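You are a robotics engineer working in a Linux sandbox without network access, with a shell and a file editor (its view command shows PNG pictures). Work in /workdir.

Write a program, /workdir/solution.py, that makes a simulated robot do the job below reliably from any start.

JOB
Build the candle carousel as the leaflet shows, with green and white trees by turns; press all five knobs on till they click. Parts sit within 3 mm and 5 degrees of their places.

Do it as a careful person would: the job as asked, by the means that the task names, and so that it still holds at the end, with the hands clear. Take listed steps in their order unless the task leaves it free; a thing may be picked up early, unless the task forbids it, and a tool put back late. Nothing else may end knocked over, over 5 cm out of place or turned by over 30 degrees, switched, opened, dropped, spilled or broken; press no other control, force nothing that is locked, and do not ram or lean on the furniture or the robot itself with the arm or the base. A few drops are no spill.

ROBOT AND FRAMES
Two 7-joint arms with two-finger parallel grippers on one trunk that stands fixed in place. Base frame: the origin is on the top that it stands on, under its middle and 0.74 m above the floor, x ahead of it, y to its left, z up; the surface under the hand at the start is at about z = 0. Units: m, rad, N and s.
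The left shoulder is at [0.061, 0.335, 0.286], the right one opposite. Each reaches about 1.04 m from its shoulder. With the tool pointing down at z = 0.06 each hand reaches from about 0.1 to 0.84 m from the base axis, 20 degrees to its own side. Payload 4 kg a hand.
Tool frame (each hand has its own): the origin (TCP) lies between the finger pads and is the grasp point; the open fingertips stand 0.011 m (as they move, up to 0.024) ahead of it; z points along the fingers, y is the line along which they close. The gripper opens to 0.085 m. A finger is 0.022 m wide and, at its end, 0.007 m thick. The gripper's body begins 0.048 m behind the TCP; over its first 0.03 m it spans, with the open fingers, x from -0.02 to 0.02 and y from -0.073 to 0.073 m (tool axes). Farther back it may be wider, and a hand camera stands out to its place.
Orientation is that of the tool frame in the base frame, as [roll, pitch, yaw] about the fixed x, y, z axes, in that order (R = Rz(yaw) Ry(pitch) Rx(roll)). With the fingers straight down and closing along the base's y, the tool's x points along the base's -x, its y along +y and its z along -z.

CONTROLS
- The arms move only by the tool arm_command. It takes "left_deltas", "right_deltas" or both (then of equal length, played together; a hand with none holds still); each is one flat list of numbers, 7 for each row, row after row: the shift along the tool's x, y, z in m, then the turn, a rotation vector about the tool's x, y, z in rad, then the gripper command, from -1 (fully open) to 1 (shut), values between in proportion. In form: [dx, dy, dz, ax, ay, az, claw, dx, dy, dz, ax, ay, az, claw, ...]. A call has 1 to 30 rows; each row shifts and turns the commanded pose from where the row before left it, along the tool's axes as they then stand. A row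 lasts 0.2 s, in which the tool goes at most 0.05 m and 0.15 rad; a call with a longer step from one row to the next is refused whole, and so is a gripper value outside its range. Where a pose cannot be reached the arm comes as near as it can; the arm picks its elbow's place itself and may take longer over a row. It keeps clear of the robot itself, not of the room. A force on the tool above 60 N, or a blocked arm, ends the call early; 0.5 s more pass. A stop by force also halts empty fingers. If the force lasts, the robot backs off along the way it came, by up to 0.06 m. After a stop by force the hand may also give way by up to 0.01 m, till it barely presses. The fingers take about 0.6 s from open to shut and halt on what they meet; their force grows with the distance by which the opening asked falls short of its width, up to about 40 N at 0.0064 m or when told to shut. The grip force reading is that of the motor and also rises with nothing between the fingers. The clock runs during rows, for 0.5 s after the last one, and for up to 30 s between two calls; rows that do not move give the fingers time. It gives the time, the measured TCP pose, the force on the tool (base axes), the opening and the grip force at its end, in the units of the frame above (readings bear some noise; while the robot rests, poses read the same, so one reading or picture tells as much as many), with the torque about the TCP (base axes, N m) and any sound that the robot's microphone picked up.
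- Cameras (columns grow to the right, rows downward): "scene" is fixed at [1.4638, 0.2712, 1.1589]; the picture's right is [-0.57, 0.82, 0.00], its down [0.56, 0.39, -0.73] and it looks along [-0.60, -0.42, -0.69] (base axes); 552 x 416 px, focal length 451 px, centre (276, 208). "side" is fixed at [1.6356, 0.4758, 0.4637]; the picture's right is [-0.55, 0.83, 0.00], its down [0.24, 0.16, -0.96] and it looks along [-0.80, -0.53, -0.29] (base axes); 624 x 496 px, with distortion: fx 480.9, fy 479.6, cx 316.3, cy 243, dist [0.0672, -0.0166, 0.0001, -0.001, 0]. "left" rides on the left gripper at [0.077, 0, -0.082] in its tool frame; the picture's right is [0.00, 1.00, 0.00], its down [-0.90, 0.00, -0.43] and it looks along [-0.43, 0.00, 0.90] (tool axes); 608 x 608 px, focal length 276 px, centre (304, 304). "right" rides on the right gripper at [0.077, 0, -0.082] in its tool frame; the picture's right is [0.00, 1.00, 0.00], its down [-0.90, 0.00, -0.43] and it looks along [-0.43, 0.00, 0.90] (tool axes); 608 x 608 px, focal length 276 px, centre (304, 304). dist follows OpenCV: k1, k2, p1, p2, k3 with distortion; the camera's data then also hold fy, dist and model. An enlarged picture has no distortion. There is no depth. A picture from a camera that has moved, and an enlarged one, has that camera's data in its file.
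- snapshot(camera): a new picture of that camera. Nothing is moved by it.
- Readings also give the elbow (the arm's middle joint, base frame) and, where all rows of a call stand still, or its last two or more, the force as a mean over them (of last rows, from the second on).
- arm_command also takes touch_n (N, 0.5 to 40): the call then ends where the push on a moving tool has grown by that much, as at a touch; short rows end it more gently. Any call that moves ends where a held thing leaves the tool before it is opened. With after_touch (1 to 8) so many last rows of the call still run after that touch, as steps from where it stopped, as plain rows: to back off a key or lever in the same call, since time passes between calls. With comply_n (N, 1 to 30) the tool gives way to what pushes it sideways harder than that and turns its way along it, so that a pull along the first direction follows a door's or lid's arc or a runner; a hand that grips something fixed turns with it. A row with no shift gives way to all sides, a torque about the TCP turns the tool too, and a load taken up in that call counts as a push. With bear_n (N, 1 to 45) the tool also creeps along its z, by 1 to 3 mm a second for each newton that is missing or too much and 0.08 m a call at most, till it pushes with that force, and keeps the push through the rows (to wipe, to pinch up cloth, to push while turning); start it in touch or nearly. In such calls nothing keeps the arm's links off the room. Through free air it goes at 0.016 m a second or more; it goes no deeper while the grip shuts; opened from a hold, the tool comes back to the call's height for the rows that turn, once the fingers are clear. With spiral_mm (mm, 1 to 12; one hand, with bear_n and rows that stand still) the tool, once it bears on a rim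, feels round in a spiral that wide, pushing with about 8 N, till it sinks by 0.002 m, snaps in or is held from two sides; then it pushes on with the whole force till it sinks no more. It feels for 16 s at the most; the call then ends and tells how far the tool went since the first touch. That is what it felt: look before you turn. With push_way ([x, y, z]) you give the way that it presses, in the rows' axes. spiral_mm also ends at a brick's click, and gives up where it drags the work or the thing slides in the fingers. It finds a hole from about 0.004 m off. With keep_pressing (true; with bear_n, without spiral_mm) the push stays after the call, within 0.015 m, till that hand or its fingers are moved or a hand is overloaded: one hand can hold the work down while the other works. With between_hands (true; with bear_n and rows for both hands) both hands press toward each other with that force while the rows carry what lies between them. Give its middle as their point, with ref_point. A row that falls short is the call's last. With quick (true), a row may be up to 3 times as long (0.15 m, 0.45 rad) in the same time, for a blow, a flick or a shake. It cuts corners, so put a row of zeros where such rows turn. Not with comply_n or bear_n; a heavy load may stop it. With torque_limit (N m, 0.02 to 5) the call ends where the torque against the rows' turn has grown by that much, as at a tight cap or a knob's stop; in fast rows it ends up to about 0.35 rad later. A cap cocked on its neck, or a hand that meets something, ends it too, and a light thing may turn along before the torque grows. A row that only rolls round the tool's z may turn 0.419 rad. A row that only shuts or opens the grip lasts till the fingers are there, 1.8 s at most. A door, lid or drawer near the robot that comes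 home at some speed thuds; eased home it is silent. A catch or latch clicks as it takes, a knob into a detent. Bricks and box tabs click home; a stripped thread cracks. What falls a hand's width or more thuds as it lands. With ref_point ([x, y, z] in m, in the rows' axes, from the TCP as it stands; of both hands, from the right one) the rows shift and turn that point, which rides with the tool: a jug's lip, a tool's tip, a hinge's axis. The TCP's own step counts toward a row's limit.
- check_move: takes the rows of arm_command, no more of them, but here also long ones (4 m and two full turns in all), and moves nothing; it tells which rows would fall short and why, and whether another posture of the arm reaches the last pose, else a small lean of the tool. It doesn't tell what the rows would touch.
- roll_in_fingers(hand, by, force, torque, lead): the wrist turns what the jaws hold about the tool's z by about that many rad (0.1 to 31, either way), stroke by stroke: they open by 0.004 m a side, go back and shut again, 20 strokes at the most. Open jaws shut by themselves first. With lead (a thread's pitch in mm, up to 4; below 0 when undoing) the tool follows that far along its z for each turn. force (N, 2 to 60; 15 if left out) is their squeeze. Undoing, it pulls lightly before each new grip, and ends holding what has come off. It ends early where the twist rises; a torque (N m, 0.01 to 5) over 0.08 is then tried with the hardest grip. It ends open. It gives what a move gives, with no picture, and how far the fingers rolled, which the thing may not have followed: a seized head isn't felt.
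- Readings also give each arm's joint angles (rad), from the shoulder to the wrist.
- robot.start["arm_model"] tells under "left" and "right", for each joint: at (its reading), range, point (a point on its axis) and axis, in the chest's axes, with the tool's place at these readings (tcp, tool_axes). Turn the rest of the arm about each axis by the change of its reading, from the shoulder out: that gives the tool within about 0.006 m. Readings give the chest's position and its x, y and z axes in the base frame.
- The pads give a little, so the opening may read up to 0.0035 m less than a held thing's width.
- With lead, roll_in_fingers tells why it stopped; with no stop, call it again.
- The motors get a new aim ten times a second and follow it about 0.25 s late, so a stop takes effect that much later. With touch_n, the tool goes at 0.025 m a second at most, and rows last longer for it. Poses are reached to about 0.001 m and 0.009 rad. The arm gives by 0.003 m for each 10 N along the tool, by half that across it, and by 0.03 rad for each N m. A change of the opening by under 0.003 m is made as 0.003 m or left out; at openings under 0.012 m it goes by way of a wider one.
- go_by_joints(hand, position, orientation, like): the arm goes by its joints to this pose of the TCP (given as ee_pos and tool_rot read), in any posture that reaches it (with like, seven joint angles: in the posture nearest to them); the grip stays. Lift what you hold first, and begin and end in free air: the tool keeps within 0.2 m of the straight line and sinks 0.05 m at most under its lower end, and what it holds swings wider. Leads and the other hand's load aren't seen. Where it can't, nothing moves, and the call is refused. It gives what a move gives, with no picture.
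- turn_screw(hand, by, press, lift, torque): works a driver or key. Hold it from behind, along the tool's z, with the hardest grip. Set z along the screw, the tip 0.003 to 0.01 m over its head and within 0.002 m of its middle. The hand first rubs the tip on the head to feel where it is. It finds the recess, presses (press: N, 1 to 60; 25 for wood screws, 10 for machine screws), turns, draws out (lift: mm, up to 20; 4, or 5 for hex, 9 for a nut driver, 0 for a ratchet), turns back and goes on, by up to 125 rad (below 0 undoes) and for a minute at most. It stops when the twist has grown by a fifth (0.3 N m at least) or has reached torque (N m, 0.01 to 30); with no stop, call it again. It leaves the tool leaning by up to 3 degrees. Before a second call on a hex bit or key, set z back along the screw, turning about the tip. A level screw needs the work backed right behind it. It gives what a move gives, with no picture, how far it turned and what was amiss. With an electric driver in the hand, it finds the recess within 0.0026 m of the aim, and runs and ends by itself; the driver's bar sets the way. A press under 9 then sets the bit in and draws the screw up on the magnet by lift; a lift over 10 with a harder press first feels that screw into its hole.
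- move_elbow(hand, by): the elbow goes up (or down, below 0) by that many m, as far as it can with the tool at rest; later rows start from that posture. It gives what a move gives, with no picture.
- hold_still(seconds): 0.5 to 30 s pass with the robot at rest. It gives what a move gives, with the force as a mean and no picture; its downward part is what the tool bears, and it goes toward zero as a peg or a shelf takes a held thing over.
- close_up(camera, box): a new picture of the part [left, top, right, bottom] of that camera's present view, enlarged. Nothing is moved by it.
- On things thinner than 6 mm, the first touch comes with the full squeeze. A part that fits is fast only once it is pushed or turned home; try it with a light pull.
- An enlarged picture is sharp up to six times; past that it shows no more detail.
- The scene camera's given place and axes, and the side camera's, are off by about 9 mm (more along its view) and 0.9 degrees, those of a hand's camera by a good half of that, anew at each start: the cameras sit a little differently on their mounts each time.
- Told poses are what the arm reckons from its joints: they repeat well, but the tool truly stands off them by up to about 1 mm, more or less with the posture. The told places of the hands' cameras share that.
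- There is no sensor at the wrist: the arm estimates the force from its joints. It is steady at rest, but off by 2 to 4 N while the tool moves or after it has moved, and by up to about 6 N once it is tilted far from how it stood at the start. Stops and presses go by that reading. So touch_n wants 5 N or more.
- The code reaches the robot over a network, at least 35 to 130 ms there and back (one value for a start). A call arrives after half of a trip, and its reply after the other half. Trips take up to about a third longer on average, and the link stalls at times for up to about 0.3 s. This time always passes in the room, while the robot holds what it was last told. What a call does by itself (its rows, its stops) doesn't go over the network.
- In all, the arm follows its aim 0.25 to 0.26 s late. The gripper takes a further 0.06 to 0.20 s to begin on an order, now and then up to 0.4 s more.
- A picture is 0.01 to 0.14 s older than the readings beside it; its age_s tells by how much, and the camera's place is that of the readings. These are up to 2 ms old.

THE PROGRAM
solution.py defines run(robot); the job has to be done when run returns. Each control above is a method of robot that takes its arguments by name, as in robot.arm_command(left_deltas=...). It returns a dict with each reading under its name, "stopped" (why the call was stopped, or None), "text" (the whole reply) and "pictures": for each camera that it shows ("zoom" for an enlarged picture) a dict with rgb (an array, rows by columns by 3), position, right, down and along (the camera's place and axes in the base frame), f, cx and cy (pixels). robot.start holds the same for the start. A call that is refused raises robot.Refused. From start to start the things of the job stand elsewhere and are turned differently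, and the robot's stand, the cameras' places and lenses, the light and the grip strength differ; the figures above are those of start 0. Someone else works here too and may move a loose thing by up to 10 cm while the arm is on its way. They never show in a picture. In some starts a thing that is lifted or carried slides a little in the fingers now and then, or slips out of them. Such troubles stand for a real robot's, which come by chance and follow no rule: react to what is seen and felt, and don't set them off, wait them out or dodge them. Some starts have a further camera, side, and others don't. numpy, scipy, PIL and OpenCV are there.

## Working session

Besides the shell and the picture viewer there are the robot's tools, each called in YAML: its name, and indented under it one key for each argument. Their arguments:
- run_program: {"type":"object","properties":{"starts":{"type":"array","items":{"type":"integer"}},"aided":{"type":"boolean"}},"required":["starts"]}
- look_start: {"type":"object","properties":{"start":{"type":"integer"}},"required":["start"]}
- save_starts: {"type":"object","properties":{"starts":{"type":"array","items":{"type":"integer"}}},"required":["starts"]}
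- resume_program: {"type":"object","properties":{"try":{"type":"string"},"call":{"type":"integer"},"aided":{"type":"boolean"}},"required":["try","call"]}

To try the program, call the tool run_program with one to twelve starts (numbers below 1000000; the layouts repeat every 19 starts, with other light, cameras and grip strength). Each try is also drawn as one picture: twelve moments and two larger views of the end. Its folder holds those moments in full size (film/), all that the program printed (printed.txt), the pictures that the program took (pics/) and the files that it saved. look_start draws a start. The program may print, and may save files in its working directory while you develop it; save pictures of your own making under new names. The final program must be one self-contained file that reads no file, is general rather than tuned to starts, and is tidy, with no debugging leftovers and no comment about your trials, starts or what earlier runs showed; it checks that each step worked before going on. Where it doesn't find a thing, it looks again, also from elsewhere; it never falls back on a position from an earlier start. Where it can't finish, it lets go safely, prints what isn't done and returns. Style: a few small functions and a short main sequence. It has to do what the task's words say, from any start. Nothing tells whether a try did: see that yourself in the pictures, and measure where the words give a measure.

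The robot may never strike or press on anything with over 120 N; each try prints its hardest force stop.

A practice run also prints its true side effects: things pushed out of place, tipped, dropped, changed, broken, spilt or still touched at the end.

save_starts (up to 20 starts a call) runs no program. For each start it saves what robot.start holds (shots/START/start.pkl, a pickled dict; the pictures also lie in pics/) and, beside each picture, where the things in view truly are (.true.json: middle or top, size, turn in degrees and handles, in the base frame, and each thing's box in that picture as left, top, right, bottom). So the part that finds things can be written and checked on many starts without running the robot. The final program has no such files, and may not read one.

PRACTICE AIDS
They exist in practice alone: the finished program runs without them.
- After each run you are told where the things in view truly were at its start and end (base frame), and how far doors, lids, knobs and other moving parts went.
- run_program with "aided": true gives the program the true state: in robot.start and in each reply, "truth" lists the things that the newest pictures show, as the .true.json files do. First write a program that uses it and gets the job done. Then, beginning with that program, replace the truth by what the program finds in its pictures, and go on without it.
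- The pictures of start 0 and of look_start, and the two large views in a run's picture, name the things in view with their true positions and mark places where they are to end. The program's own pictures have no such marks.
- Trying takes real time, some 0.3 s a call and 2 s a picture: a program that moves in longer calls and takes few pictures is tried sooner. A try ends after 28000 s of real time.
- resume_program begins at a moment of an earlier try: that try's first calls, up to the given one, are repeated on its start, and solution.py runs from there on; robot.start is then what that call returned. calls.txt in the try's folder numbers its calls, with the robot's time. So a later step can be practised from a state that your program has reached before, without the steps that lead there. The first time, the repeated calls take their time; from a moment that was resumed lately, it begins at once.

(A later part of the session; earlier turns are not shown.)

run_program:
  starts: [100,101,102,103,104,105,106,107,108,109,110,111]
  aided: false

```text
start 100: the program ran to its end; ended at 1634 s after 834 calls; force stops 0; side effects: none; picture: runs/026_start100/film.png
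truly, at the start (base frame, m): carousel base middle [0.619, -0.019, 0.017], turned -89.0 degrees; carousel turntable middle [0.545, 0.173, 0.084], turned 0.0 degrees; wooden tree middle [0.585, -0.412, 0.033], turned -3.0 degrees; carousel pillar middle [0.518, -0.408, 0.063], turned -3.0 degrees; carousel candle middle [0.718, -0.42, 0.015], turned -3.0 degrees; wooden tree middle [0.579, -0.269, 0.033], turned 166.0 degrees; carousel pillar middle [0.522, -0.341, 0.063], turned -3.0 degrees; carousel candle middle [0.722, -0.354, 0.015], turned -3.0 degrees; wooden tree middle [0.591, -0.319, 0.033], turned -139.0 degrees; carousel pillar middle [0.526, -0.275, 0.063], turned -3.0 degrees; carousel candle middle [0.726, -0.287, 0.015], turned -3.0 degrees; wooden tree middle [0.607, -0.198, 0.033], turned 122.0 degrees; carousel pillar middle [0.53, -0.208, 0.063], turned -3.0 degrees; carousel candle middle [0.73, -0.22, 0.015], turned -3.0 degrees; carousel roof middle [0.554, 0.327, 0.016], turned 90.0 degrees; carousel fan middle [0.69, 0.21, 0.018], turned 0.0 degrees
truly, at the end (base frame, m): carousel base middle [0.619, -0.019, 0.017], turned -89.0 degrees; carousel turntable middle [0.619, -0.019, 0.097], turned 180.0 degrees; wooden tree middle [0.619, -0.052, 0.053], turned -137.0 degrees; carousel pillar middle [0.665, -0.064, 0.073], turned -80.0 degrees; carousel candle middle [0.62, -0.098, 0.025], turned -169.0 degrees; wooden tree middle [0.585, -0.019, 0.053], turned -28.0 degrees; carousel pillar middle [0.576, -0.064, 0.073], turned -3.0 degrees; carousel candle middle [0.541, -0.02, 0.025], turned 63.0 degrees; wooden tree middle [0.619, 0.013, 0.053], turned -5.0 degrees; carousel pillar middle [0.575, 0.025, 0.073], turned -10.0 degrees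; carousel candle middle [0.618, 0.059, 0.025], turned -13.0 degrees; wooden tree middle [0.651, -0.02, 0.053], turned -178.0 degrees; carousel pillar middle [0.664, 0.025, 0.073], turned -48.0 degrees; carousel candle middle [0.698, -0.018, 0.025], turned -72.0 degrees; carousel roof middle [0.619, -0.02, 0.123], turned 1.0 degrees; carousel fan middle [0.619, -0.019, 0.154], turned -89.0 degrees
the candle is not where it was
no top knob lies so that it can be put in place
the top knob slipped out of the fingers

start 101: the program ran to its end; ended at 1272 s after 660 calls; force stops 0; side effects: none; picture: runs/026_start101/film.png
truly, at the start (base frame, m): carousel base middle [0.623, 0.026, 0.017], turned 90.0 degrees; carousel turntable middle [0.545, 0.224, 0.084], turned -2.0 degrees; wooden tree middle [0.602, -0.356, 0.033], turned -1.0 degrees; carousel pillar middle [0.535, -0.355, 0.063], turned -1.0 degrees; carousel candle middle [0.735, -0.357, 0.015], turned -1.0 degrees; wooden tree middle [0.603, -0.222, 0.033], turned -1.0 degrees; carousel pillar middle [0.536, -0.288, 0.063], turned -1.0 degrees; carousel candle middle [0.736, -0.29, 0.015], turned -1.0 degrees; wooden tree middle [0.591, -0.304, 0.033], turned 131.0 degrees; carousel pillar middle [0.537, -0.221, 0.063], turned -1.0 degrees; carousel candle middle [0.737, -0.224, 0.015], turned -1.0 degrees; wooden tree middle [0.579, -0.173, 0.033], turned -116.0 degrees; carousel pillar middle [0.537, -0.155, 0.063], turned -1.0 degrees; carousel candle middle [0.738, -0.157, 0.015], turned -1.0 degrees; carousel roof middle [0.56, 0.378, 0.016], turned 88.0 degrees; carousel fan middle [0.692, 0.256, 0.018], turned -2.0 degrees
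truly, at the end (base frame, m): carousel base middle [0.623, 0.026, 0.017], turned 90.0 degrees; carousel turntable middle [0.623, 0.026, 0.097], turned 89.0 degrees; wooden tree middle [0.622, -0.006, 0.053], turned -137.0 degrees; carousel pillar middle [0.668, -0.019, 0.073], turned -76.0 degrees; carousel candle middle [0.624, -0.053, 0.025], turned 169.0 degrees; wooden tree middle [0.59, 0.027, 0.053], turned -136.0 degrees; carousel pillar middle [0.579, -0.019, 0.073], turned -2.0 degrees; carousel candle middle [0.545, 0.026, 0.025], turned 40.0 degrees; wooden tree middle [0.624, 0.059, 0.053], turned 174.0 degrees; carousel pillar middle [0.579, 0.07, 0.073], turned 15.0 degrees; carousel candle middle [0.624, 0.104, 0.025], turned 68.0 degrees; wooden tree middle [0.655, 0.025, 0.053], turned 167.0 degrees; carousel pillar middle [0.668, 0.07, 0.073], turned -61.0 degrees; carousel candle middle [0.701, 0.026, 0.025], turned -4.0 degrees; carousel roof middle [0.623, 0.025, 0.123], turned -179.0 degrees; carousel fan middle [0.623, 0.026, 0.154], turned -45.0 degrees
the candle is not where it was

start 102: the program ran to its end; ended at 1347 s after 719 calls; force stops 0; side effects: none; picture: runs/026_start102/film.png
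truly, at the start (base frame, m): carousel base middle [0.539, 0.067, 0.017], turned 81.0 degrees; carousel turntable middle [0.495, 0.273, 0.084], turned 0.0 degrees; wooden tree middle [0.557, -0.305, 0.033], turned 0.0 degrees; carousel pillar middle [0.49, -0.305, 0.063], turned 0.0 degrees; carousel candle middle [0.69, -0.305, 0.015], turned 0.0 degrees; wooden tree middle [0.53, -0.214, 0.033], turned 98.0 degrees; carousel pillar middle [0.49, -0.238, 0.063], turned 0.0 degrees; carousel candle middle [0.69, -0.238, 0.015], turned 0.0 degrees; wooden tree middle [0.559, -0.258, 0.033], turned -8.0 degrees; carousel pillar middle [0.49, -0.172, 0.063], turned 0.0 degrees; carousel candle middle [0.69, -0.172, 0.015], turned 0.0 degrees; wooden tree middle [0.551, -0.095, 0.033], turned -80.0 degrees; carousel pillar middle [0.49, -0.105, 0.063], turned 0.0 degrees; carousel candle middle [0.69, -0.105, 0.015], turned 0.0 degrees; carousel roof middle [0.504, 0.427, 0.016], turned 90.0 degrees; carousel fan middle [0.64, 0.31, 0.018], turned 0.0 degrees
truly, at the end (base frame, m): carousel base middle [0.539, 0.067, 0.017], turned 81.0 degrees; carousel turntable middle [0.539, 0.067, 0.097], turned -9.0 degrees; wooden tree middle [0.534, 0.035, 0.053], turned -99.0 degrees; carousel pillar middle [0.59, 0.105, 0.073], turned 82.0 degrees; carousel candle middle [0.617, 0.055, 0.025], turned -17.0 degrees; wooden tree middle [0.571, 0.062, 0.053], turned 75.0 degrees; carousel pillar middle [0.577, 0.017, 0.073], turned 81.0 degrees; carousel candle middle [0.528, -0.01, 0.025], turned -149.0 degrees; wooden tree middle [0.544, 0.1, 0.053], turned 164.0 degrees; carousel pillar middle [0.489, 0.03, 0.073], turned 81.0 degrees; carousel candle middle [0.463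, 0.079, 0.025], turned 77.0 degrees; wooden tree middle [0.506, 0.072, 0.053], turned 17.0 degrees; carousel pillar middle [0.502, 0.118, 0.073], turned 81.0 degrees; carousel candle middle [0.551, 0.145, 0.025], turned -35.0 degrees; carousel roof middle [0.54, 0.067, 0.123], turned 82.0 degrees; carousel fan middle [0.539, 0.067, 0.154], turned -135.0 degrees
the turntable is not where it was

start 103: the program ran to its end; ended at 1385 s after 703 calls; force stops 0; side effects: none; picture: runs/026_start103/film.png
truly, at the start (base frame, m): carousel base middle [0.593, 0.007, 0.017], turned 87.0 degrees; carousel turntable middle [0.545, 0.223, 0.084], turned 0.0 degrees; wooden tree middle [0.607, -0.355, 0.033], turned 0.0 degrees; carousel pillar middle [0.54, -0.355, 0.063], turned 0.0 degrees; carousel candle middle [0.74, -0.355, 0.015], turned 0.0 degrees; wooden tree middle [0.581, -0.192, 0.033], turned 139.0 degrees; carousel pillar middle [0.54, -0.288, 0.063], turned 0.0 degrees; carousel candle middle [0.74, -0.288, 0.015], turned 0.0 degrees; wooden tree middle [0.582, -0.254, 0.033], turned -50.0 degrees; carousel pillar middle [0.54, -0.222, 0.063], turned 0.0 degrees; carousel candle middle [0.74, -0.222, 0.015], turned 0.0 degrees; wooden tree middle [0.628, -0.153, 0.033], turned 100.0 degrees; carousel pillar middle [0.54, -0.155, 0.063], turned 0.0 degrees; carousel candle middle [0.74, -0.155, 0.015], turned 0.0 degrees; carousel roof middle [0.554, 0.377, 0.016], turned 90.0 degrees; carousel fan middle [0.69, 0.26, 0.018], turned 0.0 degrees
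truly, at the end (base frame, m): carousel base middle [0.593, 0.007, 0.017], turned 87.0 degrees; carousel turntable middle [0.593, 0.007, 0.097], turned 87.0 degrees; wooden tree middle [0.561, 0.009, 0.053], turned 132.0 degrees; carousel pillar middle [0.635, -0.04, 0.073], turned 117.0 degrees; carousel candle middle [0.589, -0.071, 0.025], turned 155.0 degrees; wooden tree middle [0.592, -0.026, 0.053], turned 46.0 degrees; carousel pillar middle [0.547, -0.035, 0.073], turned 9.0 degrees; carousel candle middle [0.515, 0.01, 0.025], turned 66.0 degrees; wooden tree middle [0.626, 0.006, 0.053], turned -69.0 degrees; carousel pillar middle [0.551, 0.053, 0.073], turned -3.0 degrees; carousel candle middle [0.598, 0.085, 0.025], turned 78.0 degrees; wooden tree middle [0.595, 0.04, 0.053], turned -68.0 degrees; carousel pillar middle [0.64, 0.049, 0.073], turned -50.0 degrees; carousel candle middle [0.671, 0.004, 0.025], turned -20.0 degrees; carousel roof middle [0.593, 0.007, 0.123], turned -3.0 degrees; carousel fan middle [0.593, 0.007, 0.154], turned -3.0 degrees
the turntable slipped out of the fingers

start 104: the program ran to its end; ended at 2055 s after 969 calls; force stops 0; side effects: none; picture: runs/026_start104/film.png
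truly, at the start (base frame, m): carousel base middle [0.59, 0.013, 0.017], turned 96.0 degrees; carousel turntable middle [0.545, 0.223, 0.084], turned 0.0 degrees; wooden tree middle [0.607, -0.355, 0.033], turned 0.0 degrees; carousel pillar middle [0.54, -0.355, 0.063], turned 0.0 degrees; carousel candle middle [0.74, -0.355, 0.015], turned 0.0 degrees; wooden tree middle [0.596, -0.234, 0.033], turned -38.0 degrees; carousel pillar middle [0.54, -0.288, 0.063], turned 0.0 degrees; carousel candle middle [0.74, -0.288, 0.015], turned 0.0 degrees; wooden tree middle [0.607, -0.288, 0.033], turned 0.0 degrees; carousel pillar middle [0.54, -0.222, 0.063], turned 0.0 degrees; carousel candle middle [0.74, -0.222, 0.015], turned 0.0 degrees; wooden tree middle [0.607, -0.155, 0.033], turned 0.0 degrees; carousel pillar middle [0.54, -0.155, 0.063], turned 0.0 degrees; carousel candle middle [0.74, -0.155, 0.015], turned 0.0 degrees; carousel roof middle [0.554, 0.377, 0.016], turned 90.0 degrees; carousel fan middle [0.69, 0.26, 0.018], turned 0.0 degrees
truly, at the end (base frame, m): carousel base middle [0.59, 0.013, 0.017], turned 96.0 degrees; carousel turntable middle [0.59, 0.013, 0.097], turned 96.0 degrees; wooden tree middle [0.557, 0.01, 0.053], turned 141.0 degrees; carousel pillar middle [0.639, -0.027, 0.073], turned 126.0 degrees; carousel candle middle [0.598, -0.065, 0.025], turned 176.0 degrees; wooden tree middle [0.593, -0.021, 0.053], turned -123.0 degrees; carousel pillar middle [0.551, -0.036, 0.073], turned 5.0 degrees; carousel candle middle [0.512, 0.006, 0.025], turned 58.0 degrees; wooden tree middle [0.622, 0.016, 0.053], turned -69.0 degrees; carousel pillar middle [0.541, 0.053, 0.073], turned 5.0 degrees; carousel candle middle [0.583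, 0.091, 0.025], turned -38.0 degrees; wooden tree middle [0.586, 0.046, 0.053], turned 126.0 degrees; carousel pillar middle [0.631, 0.062, 0.073], turned -42.0 degrees; carousel candle middle [0.668, 0.02, 0.025], turned -4.0 degrees; carousel roof middle [0.591, 0.012, 0.123], turned 96.0 degrees; carousel fan middle [0.59, 0.013, 0.154], turned 6.0 degrees
no top knob lies so that it can be put in place
no top knob lies so that it can be put in place
no top knob lies so that it can be put in place
no top knob lies so that it can be put in place
no top knob lies so that it can be put in place
no top knob lies so that it can be put in place
stopped, as a step went amiss 6 times
not done: 1 x top knob

start 105: the program ran to its end; ended at 1170 s after 618 calls; force stops 0; side effects: none; picture: runs/026_start105/film.png
truly, at the start (base frame, m): carousel base middle [0.539, 0.0, 0.017], turned 89.0 degrees; carousel turntable middle [0.495, 0.223, 0.084], turned 0.0 degrees; wooden tree middle [0.557, -0.355, 0.033], turned 0.0 degrees; carousel pillar middle [0.49, -0.355, 0.063], turned 0.0 degrees; carousel candle middle [0.69, -0.355, 0.015], turned 0.0 degrees; wooden tree middle [0.58, -0.187, 0.033], turned -179.0 degrees; carousel pillar middle [0.49, -0.288, 0.063], turned 0.0 degrees; carousel candle middle [0.69, -0.288, 0.015], turned 0.0 degrees; wooden tree middle [0.555, -0.251, 0.033], turned -90.0 degrees; carousel pillar middle [0.49, -0.222, 0.063], turned 0.0 degrees; carousel candle middle [0.69, -0.222, 0.015], turned 0.0 degrees; wooden tree middle [0.579, -0.143, 0.033], turned 44.0 degrees; carousel pillar middle [0.49, -0.155, 0.063], turned 0.0 degrees; carousel candle middle [0.69, -0.155, 0.015], turned 0.0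 degrees; carousel roof middle [0.504, 0.377, 0.016], turned 90.0 degrees; carousel fan middle [0.64, 0.26, 0.018], turned 0.0 degrees
truly, at the end (base frame, m): carousel base middle [0.539, 0.0, 0.017], turned 89.0 degrees; carousel turntable middle [0.539, 0.0, 0.097], turned 178.0 degrees; wooden tree middle [0.538, -0.033, 0.053], turned -121.0 degrees; carousel pillar middle [0.583, -0.045, 0.073], turned 0.0 degrees; carousel candle middle [0.538, -0.078, 0.025], turned -85.0 degrees; wooden tree middle [0.506, 0.001, 0.053], turned -16.0 degrees; carousel pillar middle [0.494, -0.044, 0.073], turned -1.0 degrees; carousel candle middle [0.461, 0.002, 0.025], turned 89.0 degrees; wooden tree middle [0.54, 0.033, 0.053], turned -2.0 degrees; carousel pillar middle [0.495, 0.046, 0.073], turned 0.0 degrees; carousel candle middle [0.54, 0.078, 0.025], turned 35.0 degrees; wooden tree middle [0.572, -0.001, 0.053], turned 119.0 degrees; carousel pillar middle [0.584, 0.044, 0.073], turned 29.0 degrees; carousel candle middle [0.617, -0.001, 0.025], turned -10.0 degrees; carousel roof middle [0.538, 0.0, 0.123], turned 89.0 degrees; carousel fan middle [0.539, 0.0, 0.154], turned 0.0 degrees

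start 106: the program ran to its end; ended at 1423 s after 722 calls; force stops 0; side effects: none; picture: runs/026_start106/film.png
truly, at the start (base frame, m): carousel base middle [0.606, 0.023, 0.017], turned 92.0 degrees; carousel turntable middle [0.545, 0.223, 0.084], turned 0.0 degrees; wooden tree middle [0.607, -0.355, 0.033], turned 0.0 degrees; carousel pillar middle [0.54, -0.355, 0.063], turned 0.0 degrees; carousel candle middle [0.74, -0.355, 0.015], turned 0.0 degrees; wooden tree middle [0.607, -0.222, 0.033], turned 0.0 degrees; carousel pillar middle [0.54, -0.288, 0.063], turned 0.0 degrees; carousel candle middle [0.74, -0.288, 0.015], turned 0.0 degrees; wooden tree middle [0.607, -0.288, 0.033], turned 0.0 degrees; carousel pillar middle [0.54, -0.222, 0.063], turned 0.0 degrees; carousel candle middle [0.74, -0.222, 0.015], turned 0.0 degrees; wooden tree middle [0.622, -0.138, 0.033], turned -131.0 degrees; carousel pillar middle [0.54, -0.155, 0.063], turned 0.0 degrees; carousel candle middle [0.74, -0.155, 0.015], turned 0.0 degrees; carousel roof middle [0.554, 0.377, 0.016], turned 90.0 degrees; carousel fan middle [0.69, 0.26, 0.018], turned 0.0 degrees
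truly, at the end (base frame, m): carousel base middle [0.606, 0.023, 0.017], turned 92.0 degrees; carousel turntable middle [0.606, 0.024, 0.097], turned 92.0 degrees; wooden tree middle [0.607, -0.008, 0.053], turned -132.0 degrees; carousel pillar middle [0.652, -0.02, 0.073], turned -55.0 degrees; carousel candle middle [0.608, -0.055, 0.025], turned 168.0 degrees; wooden tree middle [0.574, 0.023, 0.053], turned 124.0 degrees; carousel pillar middle [0.563, -0.023, 0.073], turned 1.0 degrees; carousel candle middle [0.528, 0.022, 0.025], turned 54.0 degrees; wooden tree middle [0.605, 0.057, 0.053], turned 91.0 degrees; carousel pillar middle [0.56, 0.067, 0.073], turned 137.0 degrees; carousel candle middle [0.604, 0.102, 0.025], turned 77.0 degrees; wooden tree middle [0.638, 0.025, 0.053], turned -53.0 degrees; carousel pillar middle [0.65, 0.069, 0.073], turned -43.0 degrees; carousel candle middle [0.684, 0.026, 0.025], turned -15.0 degrees; carousel roof middle [0.606, 0.023, 0.123], turned 1.0 degrees; carousel fan middle [0.606, 0.024, 0.154], turned -35.0 degrees
no top knob lies so that it can be put in place

start 107: the program ran to its end; ended at 1671 s after 859 calls; force stops 0; side effects: none; picture: runs/026_start107/film.png
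truly, at the start (base frame, m): carousel base middle [0.523, 0.025, 0.017], turned 93.0 degrees; carousel turntable middle [0.445, 0.223, 0.084], turned 0.0 degrees; wooden tree middle [0.505, -0.354, 0.033], turned 5.0 degrees; carousel pillar middle [0.438, -0.36, 0.063], turned 5.0 degrees; carousel candle middle [0.637, -0.342, 0.015], turned 5.0 degrees; wooden tree middle [0.493, -0.221, 0.033], turned 5.0 degrees; carousel pillar middle [0.432, -0.293, 0.063], turned 5.0 degrees; carousel candle middle [0.631, -0.275, 0.015], turned 5.0 degrees; wooden tree middle [0.499, -0.287, 0.033], turned 5.0 degrees; carousel pillar middle [0.426, -0.227, 0.063], turned 5.0 degrees; carousel candle middle [0.625, -0.209, 0.015], turned 5.0 degrees; wooden tree middle [0.511, -0.177, 0.033], turned 42.0 degrees; carousel pillar middle [0.42, -0.161, 0.063], turned 5.0 degrees; carousel candle middle [0.619, -0.143, 0.015], turned 5.0 degrees; carousel roof middle [0.454, 0.377, 0.016], turned 90.0 degrees; carousel fan middle [0.59, 0.26, 0.018], turned 0.0 degrees
truly, at the end (base frame, m): carousel base middle [0.523, 0.025, 0.017], turned 93.0 degrees; carousel turntable middle [0.523, 0.025, 0.097], turned -177.0 degrees; wooden tree middle [0.489, 0.023, 0.053], turned 128.0 degrees; carousel pillar middle [0.571, -0.017, 0.073], turned 24.0 degrees; carousel candle middle [0.527, -0.054, 0.025], turned -75.0 degrees; wooden tree middle [0.525, -0.008, 0.053], turned -82.0 degrees; carousel pillar middle [0.481, -0.022, 0.073], turned 68.0 degrees; carousel candle middle [0.444, 0.021, 0.025], turned 153.0 degrees; wooden tree middle [0.556, 0.027, 0.053], turned -6.0 degrees; carousel pillar middle [0.476, 0.067, 0.073], turned 23.0 degrees; carousel candle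 middle [0.519, 0.103, 0.025], turned 103.0 degrees; wooden tree middle [0.521, 0.058, 0.053], turned 120.0 degrees; carousel pillar middle [0.565, 0.072, 0.073], turned -172.0 degrees; carousel candle middle [0.601, 0.029, 0.025], turned 11.0 degrees; carousel roof middle [0.523, 0.024, 0.123], turned 3.0 degrees; carousel fan middle [0.523, 0.025, 0.154], turned 3.0 degrees
the knob is not where it was
no top knob lies so that it can be put in place
no top knob lies so that it can be put in place
no top knob lies so that it can be put in place

start 108: the program ran to its end; ended at 1122 s after 581 calls; force stops 0; side effects: none; picture: runs/026_start108/film.png
truly, at the start (base frame, m): carousel base middle [0.601, -0.025, 0.017], turned 91.0 degrees; carousel turntable middle [0.545, 0.173, 0.084], turned 0.0 degrees; wooden tree middle [0.591, -0.405, 0.033], turned 0.0 degrees; carousel pillar middle [0.524, -0.404, 0.063], turned 0.0 degrees; carousel candle middle [0.724, -0.406, 0.015], turned 0.0 degrees; wooden tree middle [0.593, -0.293, 0.033], turned -53.0 degrees; carousel pillar middle [0.525, -0.338, 0.063], turned 0.0 degrees; carousel candle middle [0.725, -0.339, 0.015], turned 0.0 degrees; wooden tree middle [0.591, -0.338, 0.033], turned 0.0 degrees; carousel pillar middle [0.525, -0.271, 0.063], turned 0.0 degrees; carousel candle middle [0.725, -0.272, 0.015], turned 0.0 degrees; wooden tree middle [0.612, -0.187, 0.033], turned -168.0 degrees; carousel pillar middle [0.526, -0.204, 0.063], turned 0.0 degrees; carousel candle middle [0.726, -0.206, 0.015], turned 0.0 degrees; carousel roof middle [0.554, 0.327, 0.016], turned 90.0 degrees; carousel fan middle [0.69, 0.21, 0.018], turned 0.0 degrees
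truly, at the end (base frame, m): carousel base middle [0.601, -0.025, 0.017], turned 91.0 degrees; carousel turntable middle [0.601, -0.025, 0.097], turned 1.0 degrees; wooden tree middle [0.602, -0.058, 0.053], turned -134.0 degrees; carousel pillar middle [0.647, -0.069, 0.073], turned 16.0 degrees; carousel candle middle [0.603, -0.103, 0.025], turned 13.0 degrees; wooden tree middle [0.568, -0.025, 0.053], turned 114.0 degrees; carousel pillar middle [0.558, -0.071, 0.073], turned 0.0 degrees; carousel candle middle [0.523, -0.026, 0.025], turned 54.0 degrees; wooden tree middle [0.6, 0.008, 0.053], turned 164.0 degrees; carousel pillar middle [0.556, 0.018, 0.073], turned 0.0 degrees; carousel candle middle [0.6, 0.053, 0.025], turned -9.0 degrees; wooden tree middle [0.634, -0.025, 0.053], turned -87.0 degrees; carousel pillar middle [0.645, 0.02, 0.073], turned -29.0 degrees; carousel candle middle [0.68, -0.024, 0.025], turned 4.0 degrees; carousel roof middle [0.602, -0.026, 0.123], turned -179.0 degrees; carousel fan middle [0.601, -0.026, 0.154], turned -134.0 degrees

start 109: the program ran to its end; ended at 1189 s after 633 calls; force stops 0; side effects: none; picture: runs/026_start109/film.png
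truly, at the start (base frame, m): carousel base middle [0.549, 0.06, 0.017], turned 89.0 degrees; carousel turntable middle [0.495, 0.273, 0.084], turned 0.0 degrees; wooden tree middle [0.557, -0.305, 0.033], turned 0.0 degrees; carousel pillar middle [0.49, -0.305, 0.063], turned 0.0 degrees; carousel candle middle [0.69, -0.305, 0.015], turned 0.0 degrees; wooden tree middle [0.557, -0.172, 0.033], turned 0.0 degrees; carousel pillar middle [0.49, -0.238, 0.063], turned 0.0 degrees; carousel candle middle [0.69, -0.238, 0.015], turned 0.0 degrees; wooden tree middle [0.532, -0.214, 0.033], turned -45.0 degrees; carousel pillar middle [0.49, -0.172, 0.063], turned 0.0 degrees; carousel candle middle [0.69, -0.172, 0.015], turned 0.0 degrees; wooden tree middle [0.582, -0.116, 0.033], turned -6.0 degrees; carousel pillar middle [0.49, -0.105, 0.063], turned 0.0 degrees; carousel candle middle [0.69, -0.105, 0.015], turned 0.0 degrees; carousel roof middle [0.504, 0.427, 0.016], turned 90.0 degrees; carousel fan middle [0.64, 0.31, 0.018], turned 0.0 degrees
truly, at the end (base frame, m): carousel base middle [0.549, 0.06, 0.017], turned 89.0 degrees; carousel turntable middle [0.549, 0.059, 0.097], turned 88.0 degrees; wooden tree middle [0.549, 0.026, 0.053], turned -122.0 degrees; carousel pillar middle [0.595, 0.103, 0.073], turned 90.0 degrees; carousel candle middle [0.627, 0.059, 0.025], turned 0.0 degrees; wooden tree middle [0.516, 0.06, 0.053], turned 178.0 degrees; carousel pillar middle [0.593, 0.015, 0.073], turned 88.0 degrees; carousel candle middle [0.548, -0.018, 0.025], turned -136.0 degrees; wooden tree middle [0.551, 0.092, 0.053], turned 12.0 degrees; carousel pillar middle [0.505, 0.016, 0.073], turned 89.0 degrees; carousel candle middle [0.471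, 0.062, 0.025], turned 90.0 degrees; wooden tree middle [0.583, 0.059, 0.053], turned -83.0 degrees; carousel pillar middle [0.506, 0.105, 0.073], turned 99.0 degrees; carousel candle middle [0.55, 0.138, 0.025], turned -34.0 degrees; carousel roof middle [0.549, 0.06, 0.123], turned 179.0 degrees; carousel fan middle [0.55, 0.059, 0.154], turned -90.0 degrees

start 110: the program ran to its end; ended at 2536 s after 1304 calls; force stops 0; side effects: none; picture: runs/026_start110/film.png
truly, at the start (base frame, m): carousel base middle [0.61, -0.024, 0.017], turned 87.0 degrees; carousel turntable middle [0.545, 0.173, 0.084], turned 0.0 degrees; wooden tree middle [0.598, -0.416, 0.033], turned 0.0 degrees; carousel pillar middle [0.531, -0.416, 0.063], turned 0.0 degrees; carousel candle middle [0.732, -0.416, 0.015], turned 0.0 degrees; wooden tree middle [0.583, -0.264, 0.033], turned 36.0 degrees; carousel pillar middle [0.532, -0.349, 0.063], turned 0.0 degrees; carousel candle middle [0.732, -0.349, 0.015], turned 0.0 degrees; wooden tree middle [0.606, -0.336, 0.033], turned -27.0 degrees; carousel pillar middle [0.532, -0.282, 0.063], turned 0.0 degrees; carousel candle middle [0.732, -0.282, 0.015], turned 0.0 degrees; wooden tree middle [0.618, -0.204, 0.033], turned 55.0 degrees; carousel pillar middle [0.532, -0.215, 0.063], turned 0.0 degrees; carousel candle middle [0.732, -0.216, 0.015], turned 0.0 degrees; carousel roof middle [0.554, 0.327, 0.016], turned 90.0 degrees; carousel fan middle [0.69, 0.21, 0.018], turned 0.0 degrees
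truly, at the end (base frame, m): carousel base middle [0.61, -0.024, 0.017], turned 87.0 degrees; carousel turntable middle [0.61, -0.024, 0.097], turned 176.0 degrees; wooden tree middle [0.608, -0.056, 0.053], turned -124.0 degrees; carousel pillar middle [0.658, 0.018, 0.073], turned -31.0 degrees; carousel candle middle [0.605, -0.102, 0.025], turned 157.0 degrees; wooden tree middle [0.577, -0.021, 0.053], turned -162.0 degrees; carousel pillar middle [0.653, -0.071, 0.073], turned 12.0 degrees; carousel candle middle [0.532, -0.019, 0.025], turned 61.0 degrees; wooden tree middle [0.613, 0.009, 0.053], turned 58.0 degrees; carousel pillar middle [0.564, -0.065, 0.073], turned 102.0 degrees; carousel candle middle [0.615, 0.055, 0.025], turned -170.0 degrees; wooden tree middle [0.644, -0.026, 0.053], turned 111.0 degrees; carousel pillar middle [0.569, 0.024, 0.073], turned 87.0 degrees; carousel candle middle [0.512, -0.085, 0.019], turned 124.0 degrees; carousel roof middle [0.554, 0.327, 0.016], turned 90.0 degrees; carousel fan middle [0.69, 0.21, 0.018], turned 0.0 degrees
the candle slipped out of the fingers
no candle is to be seen
no candle is to be seen
no candle is to be seen
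no candle is to be seen
no candle is to be seen
no candle is to be seen
stopped, as a step went amiss 6 times
not done: 1 x roof
not done: 1 x fan
not done: 1 x top knob
not done: 1 x candle
not done: 4 x knob

start 111: the program ran to its end; ended at 1423 s after 711 calls; force stops 0; side effects: none; picture: runs/026_start111/film.png
truly, at the start (base frame, m): carousel base middle [0.566, 0.134, 0.017], turned 86.0 degrees; carousel turntable middle [0.495, 0.323, 0.084], turned 0.0 degrees; wooden tree middle [0.557, -0.255, 0.033], turned 0.0 degrees; carousel pillar middle [0.49, -0.255, 0.063], turned 0.0 degrees; carousel candle middle [0.69, -0.255, 0.015], turned 0.0 degrees; wooden tree middle [0.581, -0.107, 0.033], turned -110.0 degrees; carousel pillar middle [0.49, -0.188, 0.063], turned 0.0 degrees; carousel candle middle [0.69, -0.188, 0.015], turned 0.0 degrees; wooden tree middle [0.631, -0.214, 0.033], turned -43.0 degrees; carousel pillar middle [0.49, -0.122, 0.063], turned 0.0 degrees; carousel candle middle [0.69, -0.122, 0.015], turned 0.0 degrees; wooden tree middle [0.557, -0.055, 0.033], turned 0.0 degrees; carousel pillar middle [0.49, -0.055, 0.063], turned 0.0 degrees; carousel candle middle [0.69, -0.055, 0.015], turned 0.0 degrees; carousel roof middle [0.504, 0.477, 0.016], turned 90.0 degrees; carousel fan middle [0.64, 0.36, 0.018], turned 0.0 degrees
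truly, at the end (base frame, m): carousel base middle [0.566, 0.134, 0.017], turned 86.0 degrees; carousel turntable middle [0.566, 0.134, 0.097], turned 175.0 degrees; wooden tree middle [0.533, 0.136, 0.053], turned 131.0 degrees; carousel pillar middle [0.608, 0.086, 0.073], turned -20.0 degrees; carousel candle middle [0.644, 0.129, 0.025], turned 119.0 degrees; wooden tree middle [0.564, 0.1, 0.053], turned 50.0 degrees; carousel pillar middle [0.519, 0.093, 0.073], turned -2.0 degrees; carousel candle middle [0.56, 0.056, 0.025], turned -172.0 degrees; wooden tree middle [0.599, 0.131, 0.053], turned -138.0 degrees; carousel pillar middle [0.524, 0.181, 0.073], turned -79.0 degrees; carousel candle middle [0.488, 0.14, 0.025], turned 52.0 degrees; wooden tree middle [0.569, 0.166, 0.053], turned 24.0 degrees; carousel pillar middle [0.613, 0.176, 0.073], turned -4.0 degrees; carousel candle middle [0.572, 0.213, 0.025], turned -103.0 degrees; carousel roof middle [0.566, 0.134, 0.123], turned 86.0 degrees; carousel fan middle [0.566, 0.134, 0.154], turned -5.0 degrees
the knob is not where it was
```

```bash
cd /workdir; for s in 100 101 102 103 104 105 106 107 108 109 110 111; do ./ev 026 $s 130 | head -24; done
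```

```text
== 100: snaps 5 leant 0 elbow 2 minez 216 real 2830
 POSE 16s v019 top knob m 0.59 [691.9 323.2 18.2] tilt 111.5 dir 107 
PRINT the candle is not where it was
 POSE 6s v057 top knob m 0.46 [694.1 323.8 17.8] tilt 111.5 dir 112 
 POSE 3s v061 candle m 0.73 [696.1 -241.3 6] tilt 0 dir 141 
 POSE 3s v100 top knob m 0.56 [644.1 299.1 17.8] tilt 111.8 dir -68 
PRINT no top knob lies so that it can be put in place
 POSE 4s v107 top knob m 0.51 [644.3 299.4 18.1] tilt 112.4 dir -68 
PRINT the top knob slipped out of the fingers
 POSE 4s v116 top knob m 0.53 [660.6 273.7 18] tilt 112.1 dir -98 
 POSE 3s v121 top knob m 0.45 [675.7 228.4 18.2] tilt 110.6 dir -71 
== 101: snaps 5 leant 0 elbow 1 minez 305 real 2345
 POSE 6s v019 top knob m 0.59 [730.2 369.5 17.7] tilt 112.2 dir -108 
PRINT the candle is not where it was
 POSE 4s v058 candle m 0.72 [692 -182.4 5.8] tilt 0 dir -155 
== 102: snaps 5 leant 0 elbow 1 minez 244 real 2451
 POSE 15s v019 top knob m 0.49 [598.7 425.1 18.3] tilt 111.9 dir 107 
PRINT the turntable is not where it was
 POSE 16s v028 turntable m 0.53 [506.4 301.6 6.1] tilt 0 dir -64 
== 103: snaps 5 leant 0 elbow 2 minez 255 real 2521
 POSE 15s v019 top knob m 0.61 [637.4 378.3 18.2] tilt 111.6 dir 73 
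PRINT the turntable slipped out of the fingers
 POSE 15s v028 turntable m 0.15 [516.6 368.5 6] tilt 0 dir -176 
 POSE 14s v033 turntable m 0.28 [586.9 23 28.7] tilt 13.9 dir 79 
 POSE 15s v036 turntable m 0.37 [587.5 24.4 32.8] tilt 8.6 dir 79 
== 104: snaps 4 leant 0 elbow 0 minez 416 real 3350
 POSE 11s v019 top knob m 0.51 [645.1 401.5 17.3] tilt 111.1 dir 27 
 POSE 4s v089 top knob m 0.57 [640 352.6 17.2] tilt 111.8 dir -67 
PRINT no top knob lies so that it can be put in place
 POSE 5s v096 top knob m 0.58 [640.1 352.5 17.6] tilt 111.9 dir -67 
 POSE 3s v101 top knob m 0.56 [644 303.1 17.1] tilt 112 dir -70 
PRINT no top knob lies so that it can be put in place
 POSE 6s v108 top knob m 0.52 [643.9 302.8 17.6] tilt 111.9 dir -69 
 POSE 3s v113 top knob m 0.57 [682.9 270.6 17.1] tilt 111.9 dir -72 
PRINT no top knob lies so that it can be put in place
 POSE 4s v120 top knob m 0.53 [683 270.8 17.7] tilt 112.1 dir -72 
 POSE 3s v125 top knob m 0.52 [714.6 206.5 17.3] tilt 111.3 dir 68 
PRINT no top knob lies so that it can be put in place
 POSE 4s v132 top knob m 0.57 [714.9 206.2 17.4] tilt 112.1 dir 69 
 POSE 3s v137 top knob m 0.53 [674.6 298.9 17.9] tilt 111.7 dir -68 
PRINT no top knob lies so that it can be put in place
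 POSE 4s v144 top knob m 0.57 [674.4 299 17.7] tilt 111.8 dir -68 
 POSE 3s v149 top knob m 0.49 [718.6 316.7 17.9] tilt 111.3 dir -67 
PRINT no top knob lies so that it can be put in place
PRINT stopped as a step went amiss 6 times
PRINT not done: 1 x top knob
== 105: snaps 5 leant 0 elbow 1 minez 314 real 2260
 POSE 16s v019 top knob m 0.59 [687.4 401.1 17.5] tilt 112.1 dir -178 
 POSE 3s v088 top knob m 0.62 [583.6 394.3 18.2] tilt 112 dir -71 
== 106: snaps 5 leant 0 elbow 1 minez 291 real 2591
 POSE 15s v019 top knob m 0.56 [637.1 397.9 17.9] tilt 112 dir -36 
 POSE 3s v091 top knob m 0.53 [584.3 396.4 17.8] tilt 112.1 dir -67 
PRINT no top knob lies so that it can be put in place
 POSE 5s v098 top knob m 0.56 [584.4 396.6 17.6] tilt 112 dir -68 
 POSE 3s v103 top knob m 0.55 [600.6 339.3 17.8] tilt 111.7 dir -71 
== 107: snaps 5 leant 0 elbow 2 minez 248 real 2878
 POSE 17s v019 top knob m 0.56 [564.8 406.2 17.7] tilt 112 dir 161 
PRINT the knob is not where it was
 POSE 4s v083 knob m 0.52 [596.8 -257.1 6] tilt 0 dir 129 
 POSE 3s v098 top knob m 0.58 [592.1 366.8 17.6] tilt 111.8 dir -71 
PRINT no top knob lies so that it can be put in place
 POSE 4s v105 top knob m 0.59 [592 366.7 17.5] tilt 111.7 dir -71 
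 POSE 3s v110 top knob m 0.58 [551.7 398.4 17.7] tilt 111.9 dir -67 
PRINT no top knob lies so that it can be put in place
 POSE 5s v117 top knob m 0.57 [551.7 398.4 17.7] tilt 111.6 dir -67 
 POSE 3s v122 top knob m 0.57 [524.6 346.7 17.8] tilt 112.1 dir -71 
PRINT no top knob lies so that it can be put in place
 POSE 4s v129 top knob m 0.57 [524.4 346.7 17.4] tilt 111.9 dir -71 
== 108: snaps 5 leant 0 elbow 0 minez 434 real 2069
== 109: snaps 5 leant 0 elbow 0 minez 312 real 2235
 POSE 14s v019 top knob m 0.57 [675.4 416.7 17.7] tilt 112.3 dir -171 
 POSE 3s v089 top knob m 0.52 [603.4 460.5 18.3] tilt 111.6 dir -67 
== 110: snaps 0 leant 0 elbow 0 minez 436 real 3405
 POSE 13s v019 top knob m 0.61 [710.9 323.6 17.6] tilt 112.5 dir 74 
PRINT the candle slipped out of the fingers
 POSE 2s v059 candle m 0.03 [516.4 -75.9 153.5] tilt 53.4 dir 145 
PRINT no candle is to be seen
 POSE 3s v096 candle m 0.58 [614.2 54.8 14.8] tilt 1.2 dir -88 
 POSE 2s v100 candle m 0.55 [604.9 -102.4 16.5] tilt 1.4 dir 86 
 POSE 3s v107 candle m 0.55 [614.4 53.6 16.5] tilt 2.9 dir 76 
PRINT no candle is to be seen
 POSE 3s v125 candle m 0.65 [614.4 54.2 15.1] tilt 0.1 dir 33 
 POSE 2s v129 candle m 0.54 [605.4 -102 16.8] tilt 1.6 dir 114 
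PRINT no candle is to be seen
 POSE 3s v151 candle m 0.64 [614.4 54.3 15.8] tilt 0.1 dir -157 
 POSE 4s v156 candle m 0.63 [532.1 -19.2 16.3] tilt 0.2 dir -158 
 POSE 2s v162 candle m 0.60 [614.5 54.4 15.4] tilt 0.3 dir -116 
 POSE 3s v167 candle m 0.56 [531.7 -19.2 15.6] tilt 0.2 dir -151 
PRINT no candle is to be seen
 POSE 3s v183 candle m 0.69 [614.4 54.3 15.3] tilt 0.1 dir -12 
 POSE 3s v187 candle m 0.58 [605 -101.3 16.4] tilt 1.6 dir -71 
 POSE 2s v196 candle m 0.66 [532.2 -19.1 16] tilt 0.3 dir -109 
PRINT no candle is to be seen
 POSE 3s v212 candle m 0.57 [613.7 54.3 15.4] tilt 2.1 dir 6 
 POSE 2s v216 candle m 0.54 [604.7 -102.1 17.4] tilt 1.9 dir 9 
 POSE 3s v223 candle m 0.49 [613.5 53.1 15.6] tilt 5.6 dir 50 
== 111: snaps 5 leant 0 elbow 1 minez 317 real 2505
 POSE 15s v019 top knob m 0.57 [609.8 485.4 17.6] tilt 112.1 dir 62 
 POSE 2s v053 candle m 0.59 [571.5 -230.8 5.5] tilt 0.2 dir 79 
PRINT the knob is not where it was
 POSE 3s v090 knob m 0.66 [653.6 -254.2 5.5] tilt 1.2 dir -12 
```

```bash
cd /workdir; ./lg 026 104 "DONE fan" 400 200 | grep -E "CHOOSE|POSE|PRINT|locate|DONE" | head -40; cat dev/t.py; cat dev/s8.py
```

```text
DONE fan call 565 
CHOOSE top knob goal [590 12 166] tilt 0.1 dir -96 yaw 5.7 None 0.7s
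CHOOSE top knob goal [694.2 348.7 6.1] tilt 0 dir 0 yaw -68.8 None 0.7s
CHOOSE top knob goal [694.2 348.7 6.1] tilt 0 dir 0 yaw 68.8 None 0.7s
CHOOSE top knob goal [694.2 348.7 6.1] tilt 0 dir 0 yaw 0 None 0.7s
CHOOSE top knob goal [615.5 -160 6] tilt 0 dir 0 yaw -68.8 None 0.7s
CHOOSE top knob goal [615.5 -160 6] tilt 0 dir 0 yaw 68.8 None 0.7s
CHOOSE top knob goal [615.5 -160 6] tilt 0 dir 0 yaw 0 None 0.7s
CHOOSE top knob goal [596.3 377.6 9.1] tilt 20 dir -69 yaw -68.8 None 0.7s
CHOOSE top knob goal [716.3 371.7 9.2] tilt 20 dir 69 yaw 68.8 None 0.7s
CHOOSE top knob goal [688.9 348.7 9.2] tilt 20 dir 0 yaw 0 None 0.7s
CHOOSE top knob goal [528.3 201.6 9.1] tilt 20 dir -69 yaw -68.8 None 0.7s
CHOOSE top knob goal [671.6 -165 9.1] tilt 20 dir 69 yaw 68.8 None 0.7s
CHOOSE top knob goal [526.9 208.7 9.1] tilt 20 dir 0 yaw 0 None 0.7s
CHOOSE top knob goal [641 352.2 18.1] tilt 111 dir -69 yaw 111.2 ('left' '[645.1 401.5 17.7] tilt 111.1 dir 27 yaw -83.9' 'grasp' '[655.8 406.3 35.2] [26.3 1.3 -11.1]') 0.4s
CHOOSE top knob goal [590 12 166] tilt 0.1 dir -96 yaw 5.7 ('left' '[641 352.2 18.1] tilt 111 dir -69 yaw 111.2' 'grasp' '[648.2 333.6 33.9] [-68.8 0 -21]') 0.7s
 locate v088 top knob m 0.55 tint 1.00 [645.1 401.6 17.1] tilt 109.2 dir 27 yaw -82.3 moved [-0.1 0.1 -0.5] 
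 POSE 4s v089 top knob m 0.57 tint 0.94 [640 352.6 17.2] tilt 111.8 dir -67 yaw 37.6 moved [-1.2 0.7 -0.6] 
 POSE 4s v090 top knob m 0.57 tint 1.00 [640 352.6 17.2] tilt 111.8 dir -67 yaw 37.6 moved [-1.2 0.7 -0.6] 
 POSE 4s v091 top knob m 0.57 tint 1.00 [640 352.6 17.2] tilt 111.8 dir -67 yaw 37.6 moved [-1.2 0.7 -0.6] 
CHOOSE top knob goal [590 12 166] tilt 0.1 dir -96 yaw 5.7 None 0.8s
PRINT no top knob lies so that it can be put in place
 locate v095 large tray m 0.58 tint 1.00 [630.8 305.2 0.1] tilt 0 dir 180 yaw 0 moved [-0.5 -3.1 0.1] 
 POSE 5s v096 top knob m 0.58 tint 0.97 [640.1 352.5 17.6] tilt 111.9 dir -67 yaw 37.1 moved [-0.5 -2.1 2.5] 
 POSE 5s v097 top knob m 0.58 tint 1.00 [640.1 352.5 17.6] tilt 111.9 dir -67 yaw 37.1 moved [-0.5 -2.1 2.5] 
 POSE 5s v098 top knob m 0.58 tint 1.00 [640.1 352.5 17.6] tilt 111.9 dir -67 yaw 37.1 moved [-0.5 -2.1 2.5] 
 locate v099 small tray m 0.34 tint 1.00 [640.8 -253.8 0] tilt 0 dir -168 yaw 0 moved [3.2 0.3 0] 
CHOOSE top knob goal [590.2 11.9 166] tilt 0.1 dir -96 yaw 5.4 None 0.8s
CHOOSE top knob goal [594.8 349.2 6] tilt 0 dir 0 yaw -68.8 None 0.8s
CHOOSE top knob goal [594.8 349.2 6] tilt 0 dir 0 yaw 68.8 None 0.8s
CHOOSE top knob goal [606.8 305.2 6.1] tilt 0 dir 0 yaw 0 None 0.7s
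CHOOSE top knob goal [664.8 -161.8 6] tilt 0 dir 0 yaw -68.8 None 0.7s
CHOOSE top knob goal [664.8 -161.8 6] tilt 0 dir 0 yaw 68.8 None 0.7s
CHOOSE top knob goal [674.8 -159.8 6] tilt 0 dir 0 yaw 0 None 0.8s
CHOOSE top knob goal [592.8 354.2 9.1] tilt 20 dir -69 yaw -68.8 None 0.8s
CHOOSE top knob goal [592.8 344.2 9.1] tilt 20 dir 69 yaw 68.8 None 0.8s
CHOOSE top knob goal [589.4 349.2 9.1] tilt 20 dir 0 yaw 0 None 0.8s
CHOOSE top knob goal [530.8 214.2 9.1] tilt 20 dir -69 yaw -68.8 None 0.8s
CHOOSE top knob goal [530.8 204.2 9.1] tilt 20 dir 69 yaw 68.8 None 0.8s
CHOOSE top knob goal [545.4 201.2 9.1] tilt 20 dir 0 yaw 0 None 0.9s
import sys,pickle,glob,time,json
src=''.join(open(f).read() for f in sorted(glob.glob('/workdir/src/[a-z]_*.py')))
import os
if open('/workdir/dev/sol.py').read()!=src: open('/workdir/dev/sol.%d'%os.getpid(),'w').write(src);os.replace('/workdir/dev/sol.%d'%os.getpid(),'/workdir/dev/sol.py')
sys.path.insert(0,'/workdir/dev');sys.path.insert(0,'/workdir')
from sol import *
np.set_printoptions(precision=2,suppress=True,linewidth=200)
CAL=pickle.load(open('/workdir/dev/cal0.pkl','rb'))
for k in CAL: CAL[k]=CAL[k].copy();CAL[k][:3,3]*=1e3
def oldview(tag,arm=None,screens=(),hand_too=True):
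    d=pickle.load(open('/workdir/'+tag+'.pkl','rb'));d['rgb']=cv2.imread('/workdir/'+tag+'.png')[:,:,::-1].copy()
    cam=pose(np.array(d['position'])*1e3,Rotation.from_matrix(np.column_stack([d['right'],d['down'],d['along']])).as_matrix())
    if arm: cam=cam@CAL[arm]
    sc=list(screens)
    if 'p' in d and hand_too: sc.append(Part(hand(round(d.get('w',.085)*1e3)),pose(np.array(d['p'])*1e3,d['R'])))
    v=View(d,cam,sc);v.rgb=d['rgb'];v.d=d;return v
def draw(v,parts,k=1):
    im=cv2.resize(v.raw,None,fx=k,fy=k,interpolation=cv2.INTER_CUBIC)
    for p in parts:
        P,n=v.outline(p,4)
        if len(P)==0: continue
        u=v.pixels(P);d,w=v.nearest_edges(u,n,1)
        for a,b in zip(u,w): cv2.circle(im,tuple(np.round(((a+.5)*k-.5)*16).astype(int)),12,(0,255,255) if b>0.1 else (255,0,255),-1,cv2.LINE_AA,4)
    return im
def show(ims,cols=3,scale=1,out='/workdir/pics/m.png'):
    ims=[cv2.resize(i,None,fx=scale,fy=scale,interpolation=cv2.INTER_AREA) if scale!=1 else i for i in ims]
    while len(ims)%cols: ims.append(np.zeros_like(ims[0]))
    cv2.imwrite(out,np.vstack([np.hstack(ims[i:i+cols]) for i in range(0,len(ims),cols)])[:,:,::-1])
def desc(T): 
    return '%s tilt %.1f dir %.0f yaw %.1f'%(T[:3,3].round(2),np.degrees(np.arccos(np.clip(T[2,2],-1,1))),np.degrees(np.arctan2(T[1,2],T[0,2])),np.degrees(np.arctan2(T[1,0],T[0,0])))

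SH={s.name:s for s in globals().values() if isinstance(s,Shape)}
def runview(tag,screens=True,cam=None):
    r,n=tag.split('/');r=r.split('.');tag=glob.glob('/workdir/runs/%s_start%s/%s.pkl'%(r[0],r[1] if len(r)>1 else '*',n))[0][:-4]
    d=pickle.load(open(tag+'.pkl','rb'));p=dict(d['pic']);p['rgb']=cv2.imread(tag+'.jpg')[:,:,::-1].copy()
    parts=[Part(SH[n],T) for n,T,h in d['parts']]
    v=View(p,d['camera'] if cam is None else cam,d.get('gains',1),(parts if screens else [])+[Part(hand(round(d['opening'])),d['tool'])]);v.raw=p['rgb'];v.d=d;v.parts=parts;return v
def rectify(v,x0,x1,y0,y1,z,k=1):
    X,Y=np.meshgrid(np.arange(x1,x0,-1/k),np.arange(y1,y0,-1/k),indexing='ij')
    u=v.pixels(np.stack([X,Y,0*X+z],-1)).astype(np.float32)
    return cv2.remap(v.raw,u,None,cv2.INTER_LINEAR)
from s3 import *
import sol
def route(b,arm,part,grasp,goal):
    local=inv(grasp)@part.pose;R=b.relief(part);held=Part(part.shape,part.pose);held.local=local
    c,g=plan_landing(arm.shoulder,R,held,goal);end=raised(g@inv(local),30)
    body=np.vstack([hand(18).cloud(8),put(local,part.shape.cloud(8))]);t0=time.time()
    r=plan_route(arm.shoulder,R,body,14,grasp,end);s=strain(arm.shoulder,r);return '%s%d:%.1f/%.1f'%(arm.name[0],np.degrees(state_of(end)[3]),s.max(),s[-1])
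for run in sys.argv[1:]:
    calls=sorted(int(f.split('_')[-1][:-4]) for f in glob.glob('/workdir/runs/%s/state_*'%run))
    b=mkbench(run,calls[18]);part=b.loose(TOP_KNOB)[0];goal=b.one(FAN).pose@pose(24.6*UP);home=part.middle*(1,1,0)+6*UP;out=[]
    for d in range(0,360,30):
        part.pose=pose(home)@spun(np.radians(d))@resting_poses(TOP_KNOB,111,5)[0];t0=time.time()
        pl=choose(b,[part],goal);r=''
        if not pl:
            for place in free_places(b,part):
                pl=choose(b,[part],place) and choose(b,[Part(TOP_KNOB,place)],goal)
                if pl: r='S%d,'%round(np.degrees(np.arccos(place[2,2])));break
        out.append(r+(route(b,*pl,goal) if pl else 'X')+'(%.0fs)'%(time.time()-t0))
    print(run,goal[:2,3],home[:2],*out,flush=True)
```

```bash
cd /workdir; ./lg 026 110 "DONE candle" 1000 220 | grep -B14 -A45 "SLIP" | cut -c1-200; ls runs/026_start110/film | head -20
```

```text
00_0s.png
01_59s.png
02_115s.png
03_222s.png
04_374s.png
05_587s.png
06_856s.png
07_1057s.png
08_1303s.png
09_1695s.png
10_2087s.png
11_2536s.png
```

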